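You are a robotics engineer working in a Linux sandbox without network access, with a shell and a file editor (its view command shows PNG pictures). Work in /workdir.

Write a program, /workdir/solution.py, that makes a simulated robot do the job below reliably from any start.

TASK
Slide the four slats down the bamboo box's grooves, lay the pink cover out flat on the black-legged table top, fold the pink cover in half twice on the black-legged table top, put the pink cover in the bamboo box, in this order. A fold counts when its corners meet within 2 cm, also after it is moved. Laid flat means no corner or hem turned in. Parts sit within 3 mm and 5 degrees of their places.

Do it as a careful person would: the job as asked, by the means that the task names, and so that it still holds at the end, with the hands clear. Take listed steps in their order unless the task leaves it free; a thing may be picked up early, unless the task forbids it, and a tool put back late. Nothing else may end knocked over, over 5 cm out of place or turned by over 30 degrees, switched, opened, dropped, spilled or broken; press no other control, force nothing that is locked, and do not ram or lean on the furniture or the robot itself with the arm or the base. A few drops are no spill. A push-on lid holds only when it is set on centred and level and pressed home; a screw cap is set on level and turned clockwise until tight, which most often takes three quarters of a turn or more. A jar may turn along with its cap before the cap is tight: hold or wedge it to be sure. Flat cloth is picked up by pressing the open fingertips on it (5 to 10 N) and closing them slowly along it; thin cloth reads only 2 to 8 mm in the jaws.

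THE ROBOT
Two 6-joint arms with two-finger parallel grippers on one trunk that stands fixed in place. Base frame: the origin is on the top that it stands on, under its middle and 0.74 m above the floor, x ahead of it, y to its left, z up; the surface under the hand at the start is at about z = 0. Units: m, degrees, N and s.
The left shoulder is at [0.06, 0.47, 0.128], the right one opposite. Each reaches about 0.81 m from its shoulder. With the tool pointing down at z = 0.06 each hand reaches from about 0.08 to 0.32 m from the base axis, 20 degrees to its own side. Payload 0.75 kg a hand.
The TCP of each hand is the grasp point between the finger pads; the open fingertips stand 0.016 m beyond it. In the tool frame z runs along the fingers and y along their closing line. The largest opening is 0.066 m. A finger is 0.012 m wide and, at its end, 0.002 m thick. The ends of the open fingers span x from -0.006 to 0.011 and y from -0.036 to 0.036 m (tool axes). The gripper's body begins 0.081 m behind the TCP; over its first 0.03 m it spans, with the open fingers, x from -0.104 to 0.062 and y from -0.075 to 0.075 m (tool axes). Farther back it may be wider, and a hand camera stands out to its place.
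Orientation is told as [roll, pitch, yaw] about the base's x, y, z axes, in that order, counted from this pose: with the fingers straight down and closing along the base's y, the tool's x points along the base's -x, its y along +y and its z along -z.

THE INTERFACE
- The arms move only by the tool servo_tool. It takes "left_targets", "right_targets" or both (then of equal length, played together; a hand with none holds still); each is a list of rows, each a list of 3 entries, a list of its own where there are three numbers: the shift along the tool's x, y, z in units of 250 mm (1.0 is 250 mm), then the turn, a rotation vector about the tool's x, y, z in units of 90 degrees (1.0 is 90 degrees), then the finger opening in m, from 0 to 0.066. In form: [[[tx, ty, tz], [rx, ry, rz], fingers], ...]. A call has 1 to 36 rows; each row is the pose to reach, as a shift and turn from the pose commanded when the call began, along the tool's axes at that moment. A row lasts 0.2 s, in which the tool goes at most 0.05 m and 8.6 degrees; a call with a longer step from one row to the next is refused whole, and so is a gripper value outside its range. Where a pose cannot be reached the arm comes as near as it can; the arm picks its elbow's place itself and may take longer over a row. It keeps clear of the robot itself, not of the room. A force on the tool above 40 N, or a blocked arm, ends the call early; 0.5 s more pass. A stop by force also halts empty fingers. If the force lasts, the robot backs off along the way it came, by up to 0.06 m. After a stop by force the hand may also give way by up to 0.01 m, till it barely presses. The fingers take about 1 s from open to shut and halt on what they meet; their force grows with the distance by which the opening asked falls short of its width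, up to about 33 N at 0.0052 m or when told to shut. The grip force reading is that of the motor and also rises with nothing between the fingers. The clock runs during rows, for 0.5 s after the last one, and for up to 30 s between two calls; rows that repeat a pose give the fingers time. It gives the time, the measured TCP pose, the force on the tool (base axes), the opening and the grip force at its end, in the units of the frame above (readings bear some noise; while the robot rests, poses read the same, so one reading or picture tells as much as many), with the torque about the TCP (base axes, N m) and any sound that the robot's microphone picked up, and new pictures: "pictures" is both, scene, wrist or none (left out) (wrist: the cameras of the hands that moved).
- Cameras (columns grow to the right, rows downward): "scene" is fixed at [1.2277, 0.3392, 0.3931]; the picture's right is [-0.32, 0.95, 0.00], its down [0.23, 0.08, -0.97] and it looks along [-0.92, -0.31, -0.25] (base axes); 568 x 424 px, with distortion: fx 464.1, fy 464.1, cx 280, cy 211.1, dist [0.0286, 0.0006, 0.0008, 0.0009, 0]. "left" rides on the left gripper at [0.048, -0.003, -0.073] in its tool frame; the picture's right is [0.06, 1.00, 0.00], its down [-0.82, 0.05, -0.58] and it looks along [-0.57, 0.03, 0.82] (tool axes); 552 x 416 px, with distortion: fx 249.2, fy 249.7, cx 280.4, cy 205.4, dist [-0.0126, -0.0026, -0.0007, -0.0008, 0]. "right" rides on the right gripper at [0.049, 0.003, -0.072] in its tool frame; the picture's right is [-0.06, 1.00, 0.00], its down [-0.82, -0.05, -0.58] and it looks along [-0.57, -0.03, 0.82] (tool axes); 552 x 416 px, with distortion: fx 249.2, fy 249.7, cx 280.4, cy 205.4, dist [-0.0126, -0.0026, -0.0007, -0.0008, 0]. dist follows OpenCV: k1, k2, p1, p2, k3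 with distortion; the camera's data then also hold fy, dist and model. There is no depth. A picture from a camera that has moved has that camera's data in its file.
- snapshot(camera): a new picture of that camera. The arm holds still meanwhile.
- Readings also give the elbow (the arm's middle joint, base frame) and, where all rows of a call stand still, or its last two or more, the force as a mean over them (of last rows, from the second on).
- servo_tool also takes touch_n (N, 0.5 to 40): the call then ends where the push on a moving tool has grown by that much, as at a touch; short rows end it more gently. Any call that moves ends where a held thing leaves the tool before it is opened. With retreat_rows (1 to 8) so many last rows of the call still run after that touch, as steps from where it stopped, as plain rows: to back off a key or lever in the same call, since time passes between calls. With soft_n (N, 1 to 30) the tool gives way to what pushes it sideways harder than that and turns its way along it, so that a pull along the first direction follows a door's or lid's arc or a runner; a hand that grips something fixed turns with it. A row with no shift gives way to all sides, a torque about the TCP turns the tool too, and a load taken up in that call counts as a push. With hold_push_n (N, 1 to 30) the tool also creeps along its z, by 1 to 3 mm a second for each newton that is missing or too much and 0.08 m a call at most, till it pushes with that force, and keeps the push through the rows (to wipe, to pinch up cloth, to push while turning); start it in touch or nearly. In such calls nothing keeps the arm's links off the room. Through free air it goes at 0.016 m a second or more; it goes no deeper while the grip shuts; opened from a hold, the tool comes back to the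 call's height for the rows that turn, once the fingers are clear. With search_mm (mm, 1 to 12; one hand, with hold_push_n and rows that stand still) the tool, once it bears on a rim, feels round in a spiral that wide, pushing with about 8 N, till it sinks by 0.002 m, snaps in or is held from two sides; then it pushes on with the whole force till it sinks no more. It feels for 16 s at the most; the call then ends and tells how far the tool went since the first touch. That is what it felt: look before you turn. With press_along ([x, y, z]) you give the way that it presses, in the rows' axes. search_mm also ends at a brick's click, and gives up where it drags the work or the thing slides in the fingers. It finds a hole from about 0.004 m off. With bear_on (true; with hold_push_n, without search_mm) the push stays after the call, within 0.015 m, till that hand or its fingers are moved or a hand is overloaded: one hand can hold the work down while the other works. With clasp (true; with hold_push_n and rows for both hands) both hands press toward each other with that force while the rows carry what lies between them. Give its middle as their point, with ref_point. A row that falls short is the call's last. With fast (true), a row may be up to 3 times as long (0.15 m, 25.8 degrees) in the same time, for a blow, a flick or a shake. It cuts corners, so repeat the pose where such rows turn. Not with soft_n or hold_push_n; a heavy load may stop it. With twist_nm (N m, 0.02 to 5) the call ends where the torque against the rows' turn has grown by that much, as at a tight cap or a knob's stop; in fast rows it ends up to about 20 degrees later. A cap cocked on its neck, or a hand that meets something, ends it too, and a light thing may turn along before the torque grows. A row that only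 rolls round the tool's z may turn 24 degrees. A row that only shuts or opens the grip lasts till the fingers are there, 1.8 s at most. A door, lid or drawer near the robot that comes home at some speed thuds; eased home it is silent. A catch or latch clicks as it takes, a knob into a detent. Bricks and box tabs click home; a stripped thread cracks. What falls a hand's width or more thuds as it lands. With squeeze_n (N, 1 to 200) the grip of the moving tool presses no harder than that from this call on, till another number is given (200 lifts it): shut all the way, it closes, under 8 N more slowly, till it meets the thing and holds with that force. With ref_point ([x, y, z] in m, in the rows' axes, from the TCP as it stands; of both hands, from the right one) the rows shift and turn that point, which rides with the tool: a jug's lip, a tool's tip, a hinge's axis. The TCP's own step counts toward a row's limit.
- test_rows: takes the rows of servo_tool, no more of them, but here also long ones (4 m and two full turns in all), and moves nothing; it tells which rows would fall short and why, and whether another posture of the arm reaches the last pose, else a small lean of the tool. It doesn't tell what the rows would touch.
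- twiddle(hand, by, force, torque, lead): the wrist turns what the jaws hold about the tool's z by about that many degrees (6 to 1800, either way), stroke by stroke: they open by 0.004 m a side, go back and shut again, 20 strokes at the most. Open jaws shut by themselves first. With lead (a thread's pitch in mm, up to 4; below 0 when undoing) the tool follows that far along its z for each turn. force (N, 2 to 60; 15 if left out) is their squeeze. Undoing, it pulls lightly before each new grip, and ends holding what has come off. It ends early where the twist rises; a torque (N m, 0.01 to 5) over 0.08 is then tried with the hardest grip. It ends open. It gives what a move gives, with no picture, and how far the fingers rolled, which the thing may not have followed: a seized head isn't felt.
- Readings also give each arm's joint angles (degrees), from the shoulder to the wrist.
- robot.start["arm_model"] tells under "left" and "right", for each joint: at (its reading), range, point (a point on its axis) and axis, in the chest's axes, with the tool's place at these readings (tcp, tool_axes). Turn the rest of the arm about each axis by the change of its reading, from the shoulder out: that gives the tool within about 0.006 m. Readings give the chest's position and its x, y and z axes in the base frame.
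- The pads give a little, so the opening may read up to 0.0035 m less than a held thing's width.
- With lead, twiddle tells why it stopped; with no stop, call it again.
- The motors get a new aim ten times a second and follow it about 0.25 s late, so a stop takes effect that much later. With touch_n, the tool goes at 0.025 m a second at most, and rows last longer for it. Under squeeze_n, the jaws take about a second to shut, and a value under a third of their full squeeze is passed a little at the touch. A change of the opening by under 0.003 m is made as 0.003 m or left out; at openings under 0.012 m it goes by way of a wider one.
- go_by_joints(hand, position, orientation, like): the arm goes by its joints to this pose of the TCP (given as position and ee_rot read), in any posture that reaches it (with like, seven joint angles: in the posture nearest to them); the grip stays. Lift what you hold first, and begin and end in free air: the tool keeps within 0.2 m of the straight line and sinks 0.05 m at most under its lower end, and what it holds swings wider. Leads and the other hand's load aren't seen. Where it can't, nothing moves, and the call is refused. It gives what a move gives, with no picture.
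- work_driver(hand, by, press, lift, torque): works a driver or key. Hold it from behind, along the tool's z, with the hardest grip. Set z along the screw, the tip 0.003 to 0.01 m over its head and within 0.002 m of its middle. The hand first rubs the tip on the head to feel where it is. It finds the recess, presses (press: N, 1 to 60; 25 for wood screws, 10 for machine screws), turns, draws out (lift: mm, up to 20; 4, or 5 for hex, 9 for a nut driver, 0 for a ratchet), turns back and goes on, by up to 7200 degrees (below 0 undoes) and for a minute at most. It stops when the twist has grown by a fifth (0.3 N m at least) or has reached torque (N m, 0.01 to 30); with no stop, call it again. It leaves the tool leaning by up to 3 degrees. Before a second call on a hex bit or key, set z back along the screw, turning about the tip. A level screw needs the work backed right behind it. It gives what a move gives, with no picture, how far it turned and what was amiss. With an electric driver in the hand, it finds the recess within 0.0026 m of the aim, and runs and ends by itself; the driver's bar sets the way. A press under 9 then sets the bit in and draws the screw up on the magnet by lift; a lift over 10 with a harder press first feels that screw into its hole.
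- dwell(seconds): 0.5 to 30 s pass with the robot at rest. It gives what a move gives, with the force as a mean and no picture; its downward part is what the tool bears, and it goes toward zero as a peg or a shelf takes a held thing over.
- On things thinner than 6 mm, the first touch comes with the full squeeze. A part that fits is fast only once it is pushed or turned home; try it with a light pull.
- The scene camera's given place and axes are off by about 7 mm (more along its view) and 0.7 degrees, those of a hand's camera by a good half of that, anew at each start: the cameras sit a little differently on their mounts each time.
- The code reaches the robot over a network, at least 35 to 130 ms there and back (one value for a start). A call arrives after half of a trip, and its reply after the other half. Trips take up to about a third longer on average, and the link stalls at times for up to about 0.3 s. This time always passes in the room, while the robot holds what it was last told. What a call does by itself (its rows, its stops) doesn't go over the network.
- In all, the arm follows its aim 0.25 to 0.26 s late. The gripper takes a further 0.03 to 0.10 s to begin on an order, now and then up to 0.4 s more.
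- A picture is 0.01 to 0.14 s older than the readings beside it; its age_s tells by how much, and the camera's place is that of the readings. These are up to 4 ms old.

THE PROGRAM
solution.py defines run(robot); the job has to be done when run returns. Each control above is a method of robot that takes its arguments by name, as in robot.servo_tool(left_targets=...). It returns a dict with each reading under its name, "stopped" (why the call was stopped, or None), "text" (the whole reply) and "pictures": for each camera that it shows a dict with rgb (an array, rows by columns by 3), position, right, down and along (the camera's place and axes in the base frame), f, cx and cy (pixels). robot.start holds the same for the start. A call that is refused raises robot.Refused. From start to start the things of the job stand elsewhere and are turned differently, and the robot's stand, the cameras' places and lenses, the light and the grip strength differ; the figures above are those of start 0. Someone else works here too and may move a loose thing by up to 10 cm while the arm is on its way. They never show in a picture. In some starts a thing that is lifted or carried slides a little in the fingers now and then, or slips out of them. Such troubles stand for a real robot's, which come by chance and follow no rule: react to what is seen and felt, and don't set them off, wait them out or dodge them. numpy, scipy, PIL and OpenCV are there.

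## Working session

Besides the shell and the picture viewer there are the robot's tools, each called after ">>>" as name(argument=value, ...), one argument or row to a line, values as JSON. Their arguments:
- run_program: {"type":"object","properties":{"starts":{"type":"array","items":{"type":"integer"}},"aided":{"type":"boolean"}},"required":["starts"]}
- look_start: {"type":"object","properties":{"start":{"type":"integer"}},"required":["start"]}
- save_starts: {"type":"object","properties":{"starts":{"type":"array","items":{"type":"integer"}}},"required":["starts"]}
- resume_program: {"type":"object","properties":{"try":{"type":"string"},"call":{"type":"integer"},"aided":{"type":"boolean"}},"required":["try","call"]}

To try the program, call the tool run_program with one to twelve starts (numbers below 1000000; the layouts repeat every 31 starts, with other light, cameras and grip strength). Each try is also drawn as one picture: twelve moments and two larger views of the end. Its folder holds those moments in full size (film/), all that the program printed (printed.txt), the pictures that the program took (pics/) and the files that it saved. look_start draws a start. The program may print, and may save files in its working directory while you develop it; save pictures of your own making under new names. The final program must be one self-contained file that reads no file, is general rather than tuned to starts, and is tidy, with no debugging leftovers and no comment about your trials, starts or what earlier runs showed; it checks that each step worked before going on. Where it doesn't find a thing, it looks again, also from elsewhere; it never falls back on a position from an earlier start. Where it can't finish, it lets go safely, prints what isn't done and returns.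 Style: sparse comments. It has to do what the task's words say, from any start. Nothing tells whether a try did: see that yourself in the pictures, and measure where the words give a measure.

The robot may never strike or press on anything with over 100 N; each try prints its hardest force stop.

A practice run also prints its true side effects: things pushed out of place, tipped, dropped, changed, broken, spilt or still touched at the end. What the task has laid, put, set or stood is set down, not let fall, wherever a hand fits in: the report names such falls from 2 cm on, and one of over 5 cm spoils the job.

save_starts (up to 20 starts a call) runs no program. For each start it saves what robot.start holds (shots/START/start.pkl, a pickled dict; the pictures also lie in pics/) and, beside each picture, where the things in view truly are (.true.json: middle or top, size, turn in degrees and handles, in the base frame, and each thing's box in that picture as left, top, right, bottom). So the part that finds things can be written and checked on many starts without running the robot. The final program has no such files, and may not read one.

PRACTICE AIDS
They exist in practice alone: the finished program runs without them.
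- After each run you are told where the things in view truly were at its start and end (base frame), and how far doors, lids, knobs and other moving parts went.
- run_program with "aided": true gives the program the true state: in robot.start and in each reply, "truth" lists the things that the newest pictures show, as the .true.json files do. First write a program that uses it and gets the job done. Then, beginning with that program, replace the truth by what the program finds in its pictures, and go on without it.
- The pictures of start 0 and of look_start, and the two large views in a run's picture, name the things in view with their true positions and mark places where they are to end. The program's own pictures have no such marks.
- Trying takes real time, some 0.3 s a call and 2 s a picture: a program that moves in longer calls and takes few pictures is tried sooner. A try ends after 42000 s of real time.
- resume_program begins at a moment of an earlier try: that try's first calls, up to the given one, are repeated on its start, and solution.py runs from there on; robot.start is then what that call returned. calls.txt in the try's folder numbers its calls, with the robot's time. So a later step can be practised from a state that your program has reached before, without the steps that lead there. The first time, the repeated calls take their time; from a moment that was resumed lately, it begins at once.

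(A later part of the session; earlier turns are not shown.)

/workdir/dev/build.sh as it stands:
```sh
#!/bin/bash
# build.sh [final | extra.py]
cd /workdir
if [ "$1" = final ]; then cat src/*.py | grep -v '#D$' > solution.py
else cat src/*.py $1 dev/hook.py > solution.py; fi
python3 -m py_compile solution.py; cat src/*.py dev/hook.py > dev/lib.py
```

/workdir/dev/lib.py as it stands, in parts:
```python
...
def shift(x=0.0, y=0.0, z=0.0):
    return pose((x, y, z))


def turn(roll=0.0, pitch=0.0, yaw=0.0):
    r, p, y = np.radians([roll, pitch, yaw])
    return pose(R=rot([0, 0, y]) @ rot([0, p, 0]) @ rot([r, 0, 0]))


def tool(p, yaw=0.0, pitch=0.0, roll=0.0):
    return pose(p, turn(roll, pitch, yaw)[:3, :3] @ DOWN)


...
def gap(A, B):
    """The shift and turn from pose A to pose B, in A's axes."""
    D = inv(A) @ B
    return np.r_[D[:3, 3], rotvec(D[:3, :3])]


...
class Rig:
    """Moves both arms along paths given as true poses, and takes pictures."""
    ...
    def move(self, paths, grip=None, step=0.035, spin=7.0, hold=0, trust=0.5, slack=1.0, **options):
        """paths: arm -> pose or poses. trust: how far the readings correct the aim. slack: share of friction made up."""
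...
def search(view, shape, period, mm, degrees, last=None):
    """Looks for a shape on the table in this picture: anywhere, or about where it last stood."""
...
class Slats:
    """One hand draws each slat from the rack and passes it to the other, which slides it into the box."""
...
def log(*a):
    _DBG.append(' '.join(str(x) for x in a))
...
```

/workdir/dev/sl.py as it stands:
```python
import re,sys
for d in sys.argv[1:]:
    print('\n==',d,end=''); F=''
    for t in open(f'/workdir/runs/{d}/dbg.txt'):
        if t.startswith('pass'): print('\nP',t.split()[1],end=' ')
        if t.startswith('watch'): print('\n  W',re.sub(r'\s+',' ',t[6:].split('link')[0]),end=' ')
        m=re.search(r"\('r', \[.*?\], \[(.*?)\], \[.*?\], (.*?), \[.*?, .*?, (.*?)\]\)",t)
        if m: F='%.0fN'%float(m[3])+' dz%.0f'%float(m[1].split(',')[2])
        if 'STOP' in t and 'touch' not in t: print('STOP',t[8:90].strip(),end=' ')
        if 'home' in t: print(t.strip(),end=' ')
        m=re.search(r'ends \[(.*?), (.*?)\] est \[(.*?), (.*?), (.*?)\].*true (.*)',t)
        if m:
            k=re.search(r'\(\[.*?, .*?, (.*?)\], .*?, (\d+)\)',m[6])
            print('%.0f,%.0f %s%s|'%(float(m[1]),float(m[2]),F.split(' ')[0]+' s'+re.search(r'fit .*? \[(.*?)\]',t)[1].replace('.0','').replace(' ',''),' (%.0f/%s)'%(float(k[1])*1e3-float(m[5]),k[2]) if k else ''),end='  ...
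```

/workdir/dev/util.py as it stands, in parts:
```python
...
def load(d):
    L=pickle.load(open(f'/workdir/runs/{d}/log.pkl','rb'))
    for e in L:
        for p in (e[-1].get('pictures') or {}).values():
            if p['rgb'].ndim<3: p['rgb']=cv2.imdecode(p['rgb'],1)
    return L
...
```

```bash
cd /workdir && grep -c "meet the robot" runs/05[58]*/dbg.txt | tr '\n' ' '; echo; grep -B3 -A1 "row 10: the arm would meet" runs/058_start55/dbg.txt | cut -c1-260 | head -12; grep "^right \|^left " runs/058_start55/dbg.txt runs/058_start51/dbg.txt | cut -c1-250; python3 dev/sl.py 058_start51 | cut -c1-1500
```

```text
runs/055_start12/dbg.txt:0 runs/055_start13/dbg.txt:0 runs/055_start14/dbg.txt:0 runs/055_start15/dbg.txt:0 runs/055_start16/dbg.txt:1 runs/055_start17/dbg.txt:0 runs/055_start18/dbg.txt:1 runs/055_start19/dbg.txt:1 runs/055_start20/dbg.txt:0 runs/055_start21/dbg.txt:0 runs/058_start48/dbg.txt:0 runs/058_start49/dbg.txt:0 runs/058_start50/dbg.txt:0 runs/058_start51/dbg.txt:34 runs/058_start52/dbg.txt:1 runs/058_start53/dbg.txt:0 runs/058_start54/dbg.txt:0 runs/058_start55/dbg.txt:27 runs/058_start56/dbg.txt:1 runs/058_start57/dbg.txt:0 runs/058_start58/dbg.txt:0 runs/058_start59/dbg.txt:1 
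   link [0.1, -0.9, -0.6] [0.1, 0.3, -0.4]
   ends [-24.8, -23.5] est [0.4, -0.4, 61.8] [-0.5, 0.3, -0.2] fit 0.89 [-0.0, -4.5] true [([0.176, -0.402, 0.061], -90.0, 1)] [[0.301, -0.401]]
  move 210.6 17 out of reach ('r', [180.2, -380.3, 54.5], [0.0, 0.0, 0.0], [0.0, 0.0, 0.0], 0.0049, [-0.8, -1.3, 2.3])
  STOP ["right hand out of reach, approached as far as the arm can: row 10 (row 10: the arm would meet the robot's body; short by 0.004 m and 0.0 degrees)"]
  snap 121 left
runs/058_start55/dbg.txt:left [-0.4, -0.3, 0.2, 2.6, 0.5, -1.7] [0.2, -1.9, 0.6] [ 0.05  0.16 -0.02] [0.4, -1.3, 8.8] [-0.   -0.29 -0.26]
runs/058_start55/dbg.txt:right [1.9, -0.2, 0.2, -4.4, -2.0, -5.0] [-1.1, 2.4, -0.5] [0.01 0.04 0.08] [3.3, -1.8, -2.6] [-0.34 -0.18 -0.29]
runs/058_start51/dbg.txt:left [-0.9, -0.1, 0.3, 1.4, -1.2, -1.3] [-0.4, -1.5, 1.6] [ 0.23 -0.1  -0.04] [-0.2, 2.5, -8.3] [ 0.31 -0.01 -0.04]
runs/058_start51/dbg.txt:right [0.1, -0.4, 0.6, -2.2, 1.0, -0.3] [1.0, 1.8, 0.4] [-0.06  0.13  0.  ] [2.9, 3.6, -2.6] [0.04 0.23 0.14]

== 058_start51
P 0.9 22,19 1N s-0,0 (1/1)| 6,17 1N s-0,0 (1/2)| -3,-1 0N s-0,-2 (1/0)| -2,-8 0N s-0,-3.5 (1/2)| -3,-10 -1N s-1,-5 (2/2)| -2,-12 1N s-0,-7.5 (0/3)| -2,-14 0N s-1,-10 (1/3)| 25,15 -0N s1,-2.5 (1/3)| 4,15 1N s-0,-2.5 (1/2)| -2,7 -0N s-0,-3 (2/2)| -2,7 0N s-0,-3.5 (0/2)| -5,6 -0N s-0,-3.5 (2/2)| -5,-4 -1N s-0,-3.5 (2/0)| -10,-10 1N s-1,-3.5 (1/0)| -23,-24 2N s-1,-3.5 (2/0)| STOP "stopped in row 17 (right hand): the force on the tool changed by as much as was a -55,-53 4N s-2,-3.5 (3/0)| home [-1.5, -1.8] 0.63 75 
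P 0.75 19,14 1N s1,-1 (-0/1)| 5,17 1N s1,-0.5 (-1/3)| -5,7 0N s1,0 (-1/2)| -14,1 1N s1,3.5 (-0/3)| -12,-2 2N s2,5.5 (-1/1)| -2,-10 -0N s1,3.5 (-1/1)| -12,-8 0N s-0,4.5 (1/0)| -19,-24 0N s2,3.5 (-2/1)| STOP "stopped in row 18 (right hand): the force on the tool changed by as much as was a -49,-50 -0N s1,3.5 (-2/0)| home [2.7, 1.2] 0.75 151 
P 0.92 14,18 1N s-0,1.5 (1/0)| 9,16 -0N s1,0.5 (-0/1)| -2,1 1N s-0,-1.5 (1/1)| -6,6 0N s-0,-1.5 (1/1)| -10,-2 -0N s-0,0.5 (1/1)| -7,-6 1N s-0,0.5 (1/1)| -23,-24 1N s-0,0.5 (1/1)| STOP "right hand out of reach, approached as far as the arm can: row 11 (row 11: the ar -36,-39 2N s1,0 (-2/1)| 12,17 -0N s1,1 (0/0)| 6,15 0N s1,0.5 (0/2)| -1,5 0N s1,-0.5 (0/1)| -1,3 0N s1,-2 (-0/1)| -8,5 0N s-0,-1.5 (1/2)| -10,-0 0N s-0,1 (0/1)| -8,-4 0N s-0,2 (1/0)| -8,-8 0N s-0,2 (0/1)| -23,-23 1N s-0,2 (1/1)| STOP "right hand out of reach, approached as far as the arm can: row 3 (row 3: the arm -21,-26 2N s1,0.5 (-0/1)| 18,22 0N s-0,1 (0/0)| 7,15 0N s1,0.5 (-0/2)| -6,2 0N s-0,0 (0/1)| -8,-4 -1N s-0,1 (0/0)| -9,-9 0N s-0,1 (1/1)| STOP "right hand out of reach, approached as far as the arm can: row 5 (row 5: the arm -14,-17 0N s-0,0.5 (0/1)| STOP "right hand out of reach, approached as far as the arm can: row 1 (row 1: the arm -15,-17 2N s-0,1 (1/1)| STOP "right hand out of reach, approached as far as the arm can: row 1 (row 1: the arm -14,-18 2N s-0,0.5 (-0/1)| 18,22 1N s-0,1 (0/0)| 6,16 0N s1,0.5 (-0/2)| -5,2 1N s-0,0 (0/1)| STOP "right hand out of reach, approached as far as the arm can: row 6 (row 6: the arm -5,0 -1N s-0,0.5 (0/2)| STOP "right hand out of reach, approached as far as the arm can: row 4 (row 4: the arm -6,-0 1N s-0,1 (0/0)| STOP "right hand out of reach, approached as far as the arm can: row 4 (row 4: the arm -8,-1 2N s-0,1.5 (0/0)| STOP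 "right hand out of reach, approached as f
```

```bash
cd /workdir && grep -l test_rows exp/*.py dev/*.py old/*/*.py 2>/dev/null | head; cat > exp/self.py <<'E'
def run(robot):
    rig = Rig(robot); arm = rig.right
    rig.move({arm: tool((0.26, -0.38, 0.15), 90)})
    def ok(Ts):
        rows = [[(v[:3] / 0.25).tolist(), (v[3:] / (math.pi / 2)).tolist(), 0.005] for v in (gap(arm.aim, T) for T in Ts)]
        r = robot.test_rows(right_targets=rows)
        return r
    seat = shift(0.177, -0.42, 0.035) @ turn(yaw=-90)
    T = seat @ Slats.TAKE
    log(T.round(3))
    for Ts in ([shift(z=0.08) @ T, T], [shift(x=0.05) @ T], [shift(x=-0.03) @ T, shift(x=0.05) @ T]):
        r = ok(Ts); log({k: v for k, v in r.items() if k != 'pictures'})
E
dev/build.sh exp/self.py; grep -h "^sight right box" runs/0[3-5]*/dbg.txt | python3 -c "
import sys,re,ast
for l in sys.stdin:
    m=re.search(r'\[(.*?)\]',l); v=ast.literal_eval(m[0])
    if max(map(abs,v))>20: print(l.strip())
" | head; grep -h "^sight left rack" runs/0[3-5]*/dbg.txt | python3 -c "
import sys,re,ast
for l in sys.stdin:
    m=re.search(r'\[(.*?)\]',l); v=ast.literal_eval(m[0])
    if max(map(abs,v))>20: print(l.strip())
" | head; grep -h "^box \[" runs/0*/dbg.txt | awk '{print int($2==""?0:substr($2,2)/10)*10, int(($3+0)/10)*10}' | sort | uniq -c
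```

```text
dev/e1.py
dev/e4.py
sight right box 0.92 342 0.37 [-1.1, -32.2, 0.4] [-0.02  0.39  3.25]
sight left rack 0.9 606 0.9 [-8.4, 36.5, -0.4] [ 0.39 -0.17 -4.38]
sight left rack 0.87 320 0.73 [-22.7, 57.3, -0.5] [ 0.16 -0.07 -0.85]
sight left rack 0.85 218 0.62 [-6.1, 68.7, -0.2] [ 0.1  -0.13 -4.5 ]
sight left rack 0.91 218 0.66 [-25.0, 58.2, -0.6] [-0.22 -0.1  -0.76]
sight left rack 0.88 587 0.88 [-12.6, 49.1, -0.5] [ 0.34 -0.15 -6.95]
sight left rack 0.89 314 0.74 [-24.7, 60.1, -0.4] [ 0.11 -0.1  -0.29]
sight left rack 0.89 413 0.89 [-6.3, 54.9, -0.2] [ 0.27  0.   -7.17]
      9 290 -390
     14 290 -400
     62 300 -390
     29 300 -400
      1 300 -410
     22 310 -390
```

>>> run_program(
  starts=[55],
  aided=true,
)

```text
start 55: the program ran to its end; ended at 3 s after 4 calls; force stops 0; side effects: none; picture: runs/059_start55/film.png
truly, at the start (base frame, m): side slat middle [0.321, 0.336, 0.034], turned 6.0 degrees; side slat middle [0.325, 0.286, 0.034], turned 6.0 degrees; side slat middle [0.33, 0.237, 0.034], turned 6.0 degrees; side slat middle [0.335, 0.187, 0.034], turned 6.0 degrees; pink cover middle [0.355, -0.059, 0.021], its own corners [[0.281, 0.054, 0.04], [0.318, -0.106, 0.003], [0.369, -0.193, 0.003], [0.449, 0.079, 0.01]], 32% lying open; black-legged table top top [0.29, -0.05, 0.0], turned -90.0 degrees; bamboo box top [0.305, -0.4, 0.009], turned 0.0 degrees; bamboo box middle [0.305, -0.4, 0.031], turned -90.0 degrees; yellow t-shirt middle [0.594, -0.5, 0.035], its own corners (two of the hem, then the upper outer ends) [[0.513, -0.495, 0.002], [0.589, -0.477, 0.001], [0.61, -0.598, 0.001], [0.533, -0.427, 0.003]], the middle of its top edge [0.686, -0.552, 0.002], 17% lying open; slat insert middle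 [0.328, 0.262, 0.012], turned -84.0 degrees
truly, at the end (base frame, m): side slat middle [0.321, 0.336, 0.034], turned 6.0 degrees; side slat middle [0.325, 0.286, 0.034], turned 6.0 degrees; side slat middle [0.33, 0.237, 0.034], turned 6.0 degrees; side slat middle [0.335, 0.187, 0.034], turned 6.0 degrees; pink cover middle [0.355, -0.059, 0.021], its own corners [[0.281, 0.054, 0.04], [0.318, -0.106, 0.003], [0.369, -0.193, 0.003], [0.449, 0.079, 0.01]], 32% lying open; black-legged table top top [0.29, -0.05, 0.0], turned -90.0 degrees; bamboo box top [0.305, -0.4, 0.009], turned 0.0 degrees; bamboo box middle [0.305, -0.4, 0.031], turned -90.0 degrees; slat insert middle [0.328, 0.262, 0.012], turned -84.0 degrees; yellow t-shirt middle [0.594, -0.5, 0.035], its own corners (two of the hem, then the upper outer ends) [[0.513, -0.495, 0.002], [0.589, -0.477, 0.001], [0.61, -0.598, 0.001], [0.533, -0.427, 0.003]], the middle of its top edge [0.686, -0.552, 0.002], 17% lying open
```

```bash
cd /workdir && cat runs/059_start55/dbg.txt | cut -c1-900; cat runs/059_start55/calls.txt | cut -c1-200; python3 - <<'E'
import pickle
L=pickle.load(open('/workdir/runs/059_start55/log.pkl','rb'))
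print(L[0][2]['arm_model']['right'])
E
```

```text
  move 3.2 13 None ('r', [260.2, -380.9, 148.5], [0.2, -0.9, -1.5], [-0.3, -0.2, 0.2], 0.0661, [2.2, 1.5, 1.0])
[[-0.    -1.    -0.     0.177]
 [-0.993  0.    -0.122 -0.399]
 [ 0.122  0.    -0.993  0.047]
 [ 0.     0.     0.     1.   ]]
{'stopped': None, 'text': "right hand would fall short: row 2 (row 2: the arm would meet the robot's body; short by 0.055 m and 0.0 degrees; no clear posture reaches the last pose from here)", 'right hand would fall short': "row 2 (row 2: the arm would meet the robot's body; short by 0.055 m and 0.0 degrees; no clear posture reaches the last pose from here)", 'truth': [{'name': 'side slat', 'centre': [0.321, 0.336, 0.034], 'size': [0.237, 0.006, 0.052], 'yaw': 6.0, 'tilt': 0, 'foot_top_z': [0.008, 0.06]}, {'name': 'side slat', 'centre': [0.325, 0.286, 0.034], 'size': [0.237, 0.006, 0.052], 'yaw': 6.0, 'tilt': 0, 'foot_top_z': [0.008, 0.06]}, {'name': 'side slat', 'centre': [0.33, 0.237, 0.034], 'size': [0.237, 0.006, 0.052], 'yaw': 6.0, 'tilt': 0, 'foot_top_z': [0.008, 0.06]}, {'name': 'side slat', 'centre': [0.335, 0.187, 0.034], 'size': [0.237, 0.006, 0.052], 'yaw': 6.0, 'tilt': 0, 'fo
{'stopped': None, 'text': 'every row is in reach', 'every row is in reach': '', 'truth': [{'name': 'side slat', 'centre': [0.321, 0.336, 0.034], 'size': [0.237, 0.006, 0.052], 'yaw': 6.0, 'tilt': 0, 'foot_top_z': [0.008, 0.06]}, {'name': 'side slat', 'centre': [0.325, 0.286, 0.034], 'size': [0.237, 0.006, 0.052], 'yaw': 6.0, 'tilt': 0, 'foot_top_z': [0.008, 0.06]}, {'name': 'side slat', 'centre': [0.33, 0.237, 0.034], 'size': [0.237, 0.006, 0.052], 'yaw': 6.0, 'tilt': 0, 'foot_top_z': [0.008, 0.06]}, {'name': 'side slat', 'centre': [0.335, 0.187, 0.034], 'size': [0.237, 0.006, 0.052], 'yaw': 6.0, 'tilt':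 0, 'foot_top_z': [0.008, 0.06]}, {'name': 'pink cover', 'centre': [0.355, -0.059, 0.021], 'corners': [[0.449, 0.079, 0.01], [0.281, 0.054, 0.04], [0.308, -0.164, 0.013], [0.492, -0.112, 0.022]], 'top_z': 0.07, 'own_corners': [[0.281, 0.054, 0.04], [0.318, -0.106, 0.003], [0.369, -0.193, 
{'stopped': None, 'text': "right hand would fall short: row 1, 2 (row 1: the arm would meet the robot's body; short by 0.064 m and 3.0 degrees; another posture of the arm reaches the last pose)", 'right hand would fall short': "row 1, 2 (row 1: the arm would meet the robot's body; short by 0.064 m and 3.0 degrees; another posture of the arm reaches the last pose)", 'truth': [{'name': 'side slat', 'centre': [0.321, 0.336, 0.034], 'size': [0.237, 0.006, 0.052], 'yaw': 6.0, 'tilt': 0, 'foot_top_z': [0.008, 0.06]}, {'name': 'side slat', 'centre': [0.325, 0.286, 0.034], 'size': [0.237, 0.006, 0.052], 'yaw': 6.0, 'tilt': 0, 'foot_top_z': [0.008, 0.06]}, {'name': 'side slat', 'centre': [0.33, 0.237, 0.034], 'size': [0.237, 0.006, 0.052], 'yaw': 6.0, 'tilt': 0, 'foot_top_z': [0.008, 0.06]}, {'name': 'side slat', 'centre': [0.335, 0.187, 0.034], 'size': [0.237, 0.006, 0.052], 'yaw': 6.0, 'tilt': 
real time 3 cpu 0
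1 3.2 s servo_tool
2 3.2 s test_rows
3 3.3 s test_rows
4 3.3 s test_rows
{'at': [0.14, -3.86, 0.0, 99.14, -0.06, 85.45, 0.07], 'range': [[-175.0, 175.0], [-104.0, 70.0], [0.0, 0.0], [2.0, 178.0], [-175.0, 175.0], [-105.0, 126.0], [-175.0, 175.0]], 'point': [[0.06, -0.47, -0.048], [0.06, -0.47, 0.0], [0.06, -0.47, 0.0], [0.0992, -0.4699, 0.3034], [0.2984, -0.4694, 0.285], [0.398, -0.4692, 0.2758], [0.3966, -0.4693, 0.171]], 'axis': [[0.0, 0.0, 1.0], [-0.0025, 1.0, 0.0], [0.0, 0.0, 0.0], [-0.0025, 1.0, 0.0], [0.9958, 0.0025, -0.092], [-0.0026, 1.0, -0.001], [-0.0126, -0.001, -0.9999]], 'slides': [False, False, False, False, False, False, False], 'tcp': [0.3955, -0.4694, 0.076], 'tool_axes': [[-0.9999, -0.0004, 0.0118], [-0.0005, 1.0, -0.001], [-0.0118, -0.001, -0.9999]]}
```

```bash
cd /workdir && cat > exp/self.py <<'E'
def run(robot):
    import re
    rig = Rig(robot); arm = rig.right
    rig.move({arm: tool((0.26, -0.38, 0.15), 90)})
    xs = np.arange(0.225, 0.118, -0.003)
    def least(T):
        rows = [[(v[:3] / 0.25).tolist(), (v[3:] / (math.pi / 2)).tolist(), 0.005] for v in (gap(arm.aim, shift(x) @ T) for x in xs)]
        t = robot.test_rows(right_targets=rows)['text']
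        m = re.search(r'row (\d+)', t)
        return '%3d%s' % (xs[int(m[1]) - 1] * 1e3, 'b' if 'body' in t.split(';')[0] else 'j') if m else ' -- '
    for z in (0.045, 0.1):
        for pitch in (7, 18, 28):
            log(z, pitch, *[least(shift(0, y, z) @ turn(yaw=-90) @ tool((0, 0, 0), 180, pitch)) for y in np.arange(-0.45, -0.31, 0.015)])
    rig.move({arm: tool((0.3, -0.38, 0.15), 0)})
    rig.move({arm: tool((0.26, -0.38, 0.15), -90)})
    for z in (0.045, 0.1):
        for pitch in (7, -7, -20):
            log('flip', z, pitch, *[least(shift(0, y, z) @ turn(yaw=90) @ tool((0, 0, 0), 180, pitch)) for y in np.arange(-0.45, -0.31, 0.015)])
E
dev/build.sh exp/self.py
```

```text
(no output)
```

>>> run_program(
  starts=[55],
)

```text
start 55: the program ran to its end; ended at 17 s after 123 calls; force stops 0; side effects: none; picture: runs/060_start55/film.png
truly, at the start (base frame, m): side slat middle [0.321, 0.336, 0.034], turned 6.0 degrees; side slat middle [0.325, 0.286, 0.034], turned 6.0 degrees; side slat middle [0.33, 0.237, 0.034], turned 6.0 degrees; side slat middle [0.335, 0.187, 0.034], turned 6.0 degrees; pink cover middle [0.355, -0.059, 0.021], its own corners [[0.281, 0.054, 0.04], [0.318, -0.106, 0.003], [0.369, -0.193, 0.003], [0.449, 0.079, 0.01]], 32% lying open; black-legged table top top [0.29, -0.05, 0.0], turned -90.0 degrees; bamboo box top [0.305, -0.4, 0.009], turned 0.0 degrees; bamboo box middle [0.305, -0.4, 0.031], turned -90.0 degrees; yellow t-shirt middle [0.594, -0.5, 0.035], its own corners (two of the hem, then the upper outer ends) [[0.513, -0.495, 0.002], [0.589, -0.477, 0.001], [0.61, -0.598, 0.001], [0.533, -0.427, 0.003]], the middle of its top edge [0.686, -0.552, 0.002], 17% lying open; slat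 insert middle [0.328, 0.262, 0.012], turned -84.0 degrees
truly, at the end (base frame, m): side slat middle [0.321, 0.336, 0.034], turned 6.0 degrees; side slat middle [0.325, 0.286, 0.034], turned 6.0 degrees; side slat middle [0.33, 0.237, 0.034], turned 6.0 degrees; side slat middle [0.335, 0.187, 0.034], turned 6.0 degrees; pink cover middle [0.355, -0.059, 0.021], its own corners [[0.281, 0.054, 0.04], [0.318, -0.106, 0.003], [0.369, -0.193, 0.003], [0.449, 0.079, 0.01]], 32% lying open; black-legged table top top [0.29, -0.05, 0.0], turned -90.0 degrees; bamboo box top [0.305, -0.4, 0.009], turned 0.0 degrees; bamboo box middle [0.305, -0.4, 0.031], turned -90.0 degrees; slat insert middle [0.328, 0.262, 0.012], turned -84.0 degrees; yellow t-shirt middle [0.594, -0.5, 0.035], its own corners (two of the hem, then the upper outer ends) [[0.513, -0.495, 0.002], [0.589, -0.477, 0.001], [0.61, -0.598, 0.001], [0.533, -0.427, 0.003]], the middle of its top edge [0.686, -0.552, 0.002], 17% lying open
```

```bash
cd /workdir && grep -v move runs/060_start55/dbg.txt | cut -c1-200; python3 -c "
import numpy as np; print(np.arange(-0.45,-0.31,0.015).round(3))"
```

```text
0.045 7 219b 219b 219b 216b 210b 194b 167b  --   --   -- 
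0.045 18 219b 219b 219b 213b 204b 185b 140b  --   --   -- 
0.045 28 219b 219b 216b 210b 194b 173b 149b  --   --   -- 
0.1 7 197b 197b 194b 188b 176b 161b  --   --   --   -- 
0.1 18 197b 197b 194b 185b 176b 152b  --   --   --   -- 
0.1 28 194b 197b 194b 188b 176b 155b  --   --   --   -- 
flip 0.045 7 222b 219b 222b 219b 216b 207b 194b 155b  --   -- 
flip 0.045 -7 219b 219b 219b 216b 210b 197b 170b  --   --   -- 
flip 0.045 -20 219b 219b 216b 213b 200b 185b 128b  --   --   -- 
flip 0.1 7 197b 197b 194b 185b 173b 143b  --   --   --   -- 
flip 0.1 -7 197b 197b 194b 185b 173b 152b  --   --   --   -- 
flip 0.1 -20 197b 197b 194b 185b 173b 149b  --   --   --   -- 
real time 42 cpu 1
[-0.45  -0.435 -0.42  -0.405 -0.39  -0.375 -0.36  -0.345 -0.33  -0.315]
```

```bash
cd /workdir && sed -i 's/rig.move({arm: tool((0.26, -0.38, 0.15), 90)})/rig.move({arm: tool((0.26, -0.38, 0.15), 90)}, grip=0.005, hold=6)/' exp/self.py && dev/build.sh exp/self.py
```

```text
(no output)
```

>>> run_program(
  starts=[55],
  aided=true,
)

```text
start 55: the program ran to its end; ended at 18 s after 123 calls; force stops 0; side effects: none; picture: runs/061_start55/film.png
truly, at the start (base frame, m): side slat middle [0.321, 0.336, 0.034], turned 6.0 degrees; side slat middle [0.325, 0.286, 0.034], turned 6.0 degrees; side slat middle [0.33, 0.237, 0.034], turned 6.0 degrees; side slat middle [0.335, 0.187, 0.034], turned 6.0 degrees; pink cover middle [0.355, -0.059, 0.021], its own corners [[0.281, 0.054, 0.04], [0.318, -0.106, 0.003], [0.369, -0.193, 0.003], [0.449, 0.079, 0.01]], 32% lying open; black-legged table top top [0.29, -0.05, 0.0], turned -90.0 degrees; bamboo box top [0.305, -0.4, 0.009], turned 0.0 degrees; bamboo box middle [0.305, -0.4, 0.031], turned -90.0 degrees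; yellow t-shirt middle [0.594, -0.5, 0.035], its own corners (two of the hem, then the upper outer ends) [[0.513, -0.495, 0.002], [0.589, -0.477, 0.001], [0.61, -0.598, 0.001], [0.533, -0.427, 0.003]], the middle of its top edge [0.686, -0.552, 0.002], 17% lying open; slat insert middle [0.328, 0.262, 0.012], turned -84.0 degrees
truly, at the end (base frame, m): side slat middle [0.321, 0.336, 0.034], turned 6.0 degrees; side slat middle [0.325, 0.286, 0.034], turned 6.0 degrees; side slat middle [0.33, 0.237, 0.034], turned 6.0 degrees; side slat middle [0.335, 0.187, 0.034], turned 6.0 degrees; pink cover middle [0.355, -0.059, 0.021], its own corners [[0.281, 0.054, 0.04], [0.318, -0.106, 0.003], [0.369, -0.193, 0.003], [0.449, 0.079, 0.01]], 32% lying open; black-legged table top top [0.29, -0.05, 0.0], turned -90.0 degrees; bamboo box top [0.305, -0.4, 0.009], turned 0.0 degrees; bamboo box middle [0.305, -0.4, 0.031], turned -90.0 degrees; slat insert middle [0.328, 0.262, 0.012], turned -84.0 degrees; yellow t-shirt middle [0.594, -0.5, 0.035], its own corners (two of the hem, then the upper outer ends) [[0.513, -0.495, 0.002], [0.589, -0.477, 0.001], [0.61, -0.598, 0.001], [0.533, -0.427, 0.003]], the middle of its top edge [0.686, -0.552, 0.002], 17% lying open
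```

```bash
cd /workdir && grep -v move runs/061_start55/dbg.txt | cut -c1-200; python3 -c "
import numpy as np; print(np.arange(-0.45,-0.31,0.015).round(3))"; python3 - <<'E'
import pickle,glob,numpy as np
for d in sorted(glob.glob('/workdir/runs/05[58]_start*')):
    L=pickle.load(open(d+'/log.pkl','rb'))
    P=[(r['right_position'],'robot\'s body' in r['text']) for n,k,r in L[1:] if n=='servo_tool' and r['right_position'][0]<0.215 and r['right_position'][1]<-0.33 and r['right_position'][2]<0.075 and r['right_gripper_width']<0.009 and r['time']<400]
    print(d[-11:],L[0][2]['arm_model']['right']['point'][1],L[0][2]['chest position'],[(np.round(np.array(p)*1e3).astype(int).tolist(),int(b)) for p,b in sorted(P,key=lambda p:p[0][2])[:1]])
E
```

```text
0.045 7 188b 188b 188b 185b 176b 164b 134b  --   --   -- 
0.045 18 188b 188b 185b 179b 170b 152b  --   --   --   -- 
0.045 28 188b 188b 182b 176b 164b 143b 119b  --   --   -- 
0.1 7 167b 167b 164b 158b 146b 131b  --   --   --   -- 
0.1 18 167b 167b 164b 155b 146b 125b  --   --   --   -- 
0.1 28 164b 164b 164b 155b 146b 125b  --   --   --   -- 
flip 0.045 7 188b 188b 188b 188b 185b 176b 161b 128b  --   -- 
flip 0.045 -7 188b 188b 188b 185b 176b 164b 140b  --   --   -- 
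flip 0.045 -20 188b 188b 185b 179b 170b 152b  --   --   --   -- 
flip 0.1 7 167b 164b 161b 155b 143b  --   --   --   --   -- 
flip 0.1 -7 167b 164b 161b 155b 143b 122b  --   --   --   -- 
flip 0.1 -20 167b 167b 161b 155b 143b 122b  --   --   --   -- 
real time 37 cpu 1
[-0.45  -0.435 -0.42  -0.405 -0.39  -0.375 -0.36  -0.345 -0.33  -0.315]
055_start12 [0.06, -0.47, 0.0] [-0.0, 0.0001, 0.1278] [([182, -363, 46], 0)]
055_start13 [0.06, -0.47, 0.0] [-0.0001, 0.0001, 0.128] [([182, -374, 48], 0)]
055_start14 [0.06, -0.47, 0.0] [0.0001, 0.0001, 0.1279] [([193, -376, 44], 0)]
055_start15 [0.06, -0.47, 0.0] [-0.0, -0.0, 0.1279] [([180, -368, 47], 0)]
055_start16 [0.06, -0.47, 0.0] [-0.0, -0.0001, 0.128] [([181, -389, 52], 1)]
055_start17 [0.06, -0.47, 0.0] [-0.0002, 0.0001, 0.128] [([186, -367, 48], 0)]
055_start18 [0.06, -0.47, 0.0] [0.0001, -0.0, 0.1281] [([170, -370, 48], 1)]
055_start19 [0.06, -0.47, 0.0] [-0.0001, -0.0001, 0.128] [([169, -378, 55], 1)]
055_start20 [0.06, -0.47, 0.0] [-0.0, 0.0001, 0.1279] [([180, -372, 47], 0)]
055_start21 [0.06, -0.47, 0.0] [0.0001, -0.0001, 0.128] [([180, -380, 40], 0)]
058_start48 [0.06, -0.47, 0.0] [-0.0001, -0.0002, 0.1279] [([191, -377, 45], 0)]
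058_start49 [0.06, -0.47, 0.0] [-0.0001, -0.0, 0.1279] [([183, -365, 50], 0)]
058_start50 [0.06, -0.47, 0.0] [0.0001, 0.0001, 0.1282] [([172, -377, 45], 0)]
058_start51 [0.06, -0.47, 0.0] [-0.0, 0.0001, 0.128] [([170, -377, 58], 1)]
058_start52 [0.06, -0.47, 0.0] [-0.0001, 0.0, 0.128] [([170, -372, 53], 1)]
058_start53 [0.06, -0.47, 0.0] [0.0001, -0.0001, 0.128] [([189, -380, 48], 0)]
058_start54 [0.06, -0.47, 0.0] [0.0, 0.0, 0.1279] [([187, -379, 48], 0)]
058_start55 [0.06, -0.47, 0.0] [0.0001, -0.0, 0.128] [([172, -380, 56], 1)]
058_start56 [0.06, -0.47, 0.0] [0.0002, 0.0001, 0.128] [([175, -385, 57], 1)]
058_start57 [0.06, -0.47, 0.0] [0.0, -0.0001, 0.128] [([177, -377, 46], 0)]
058_start58 [0.06, -0.47, 0.0] [0.0, 0.0001, 0.1279] [([182, -391, 47], 0)]
058_start59 [0.06, -0.47, 0.0] [-0.0001, 0.0, 0.1281] [([173, -381, 54], 1)]
```

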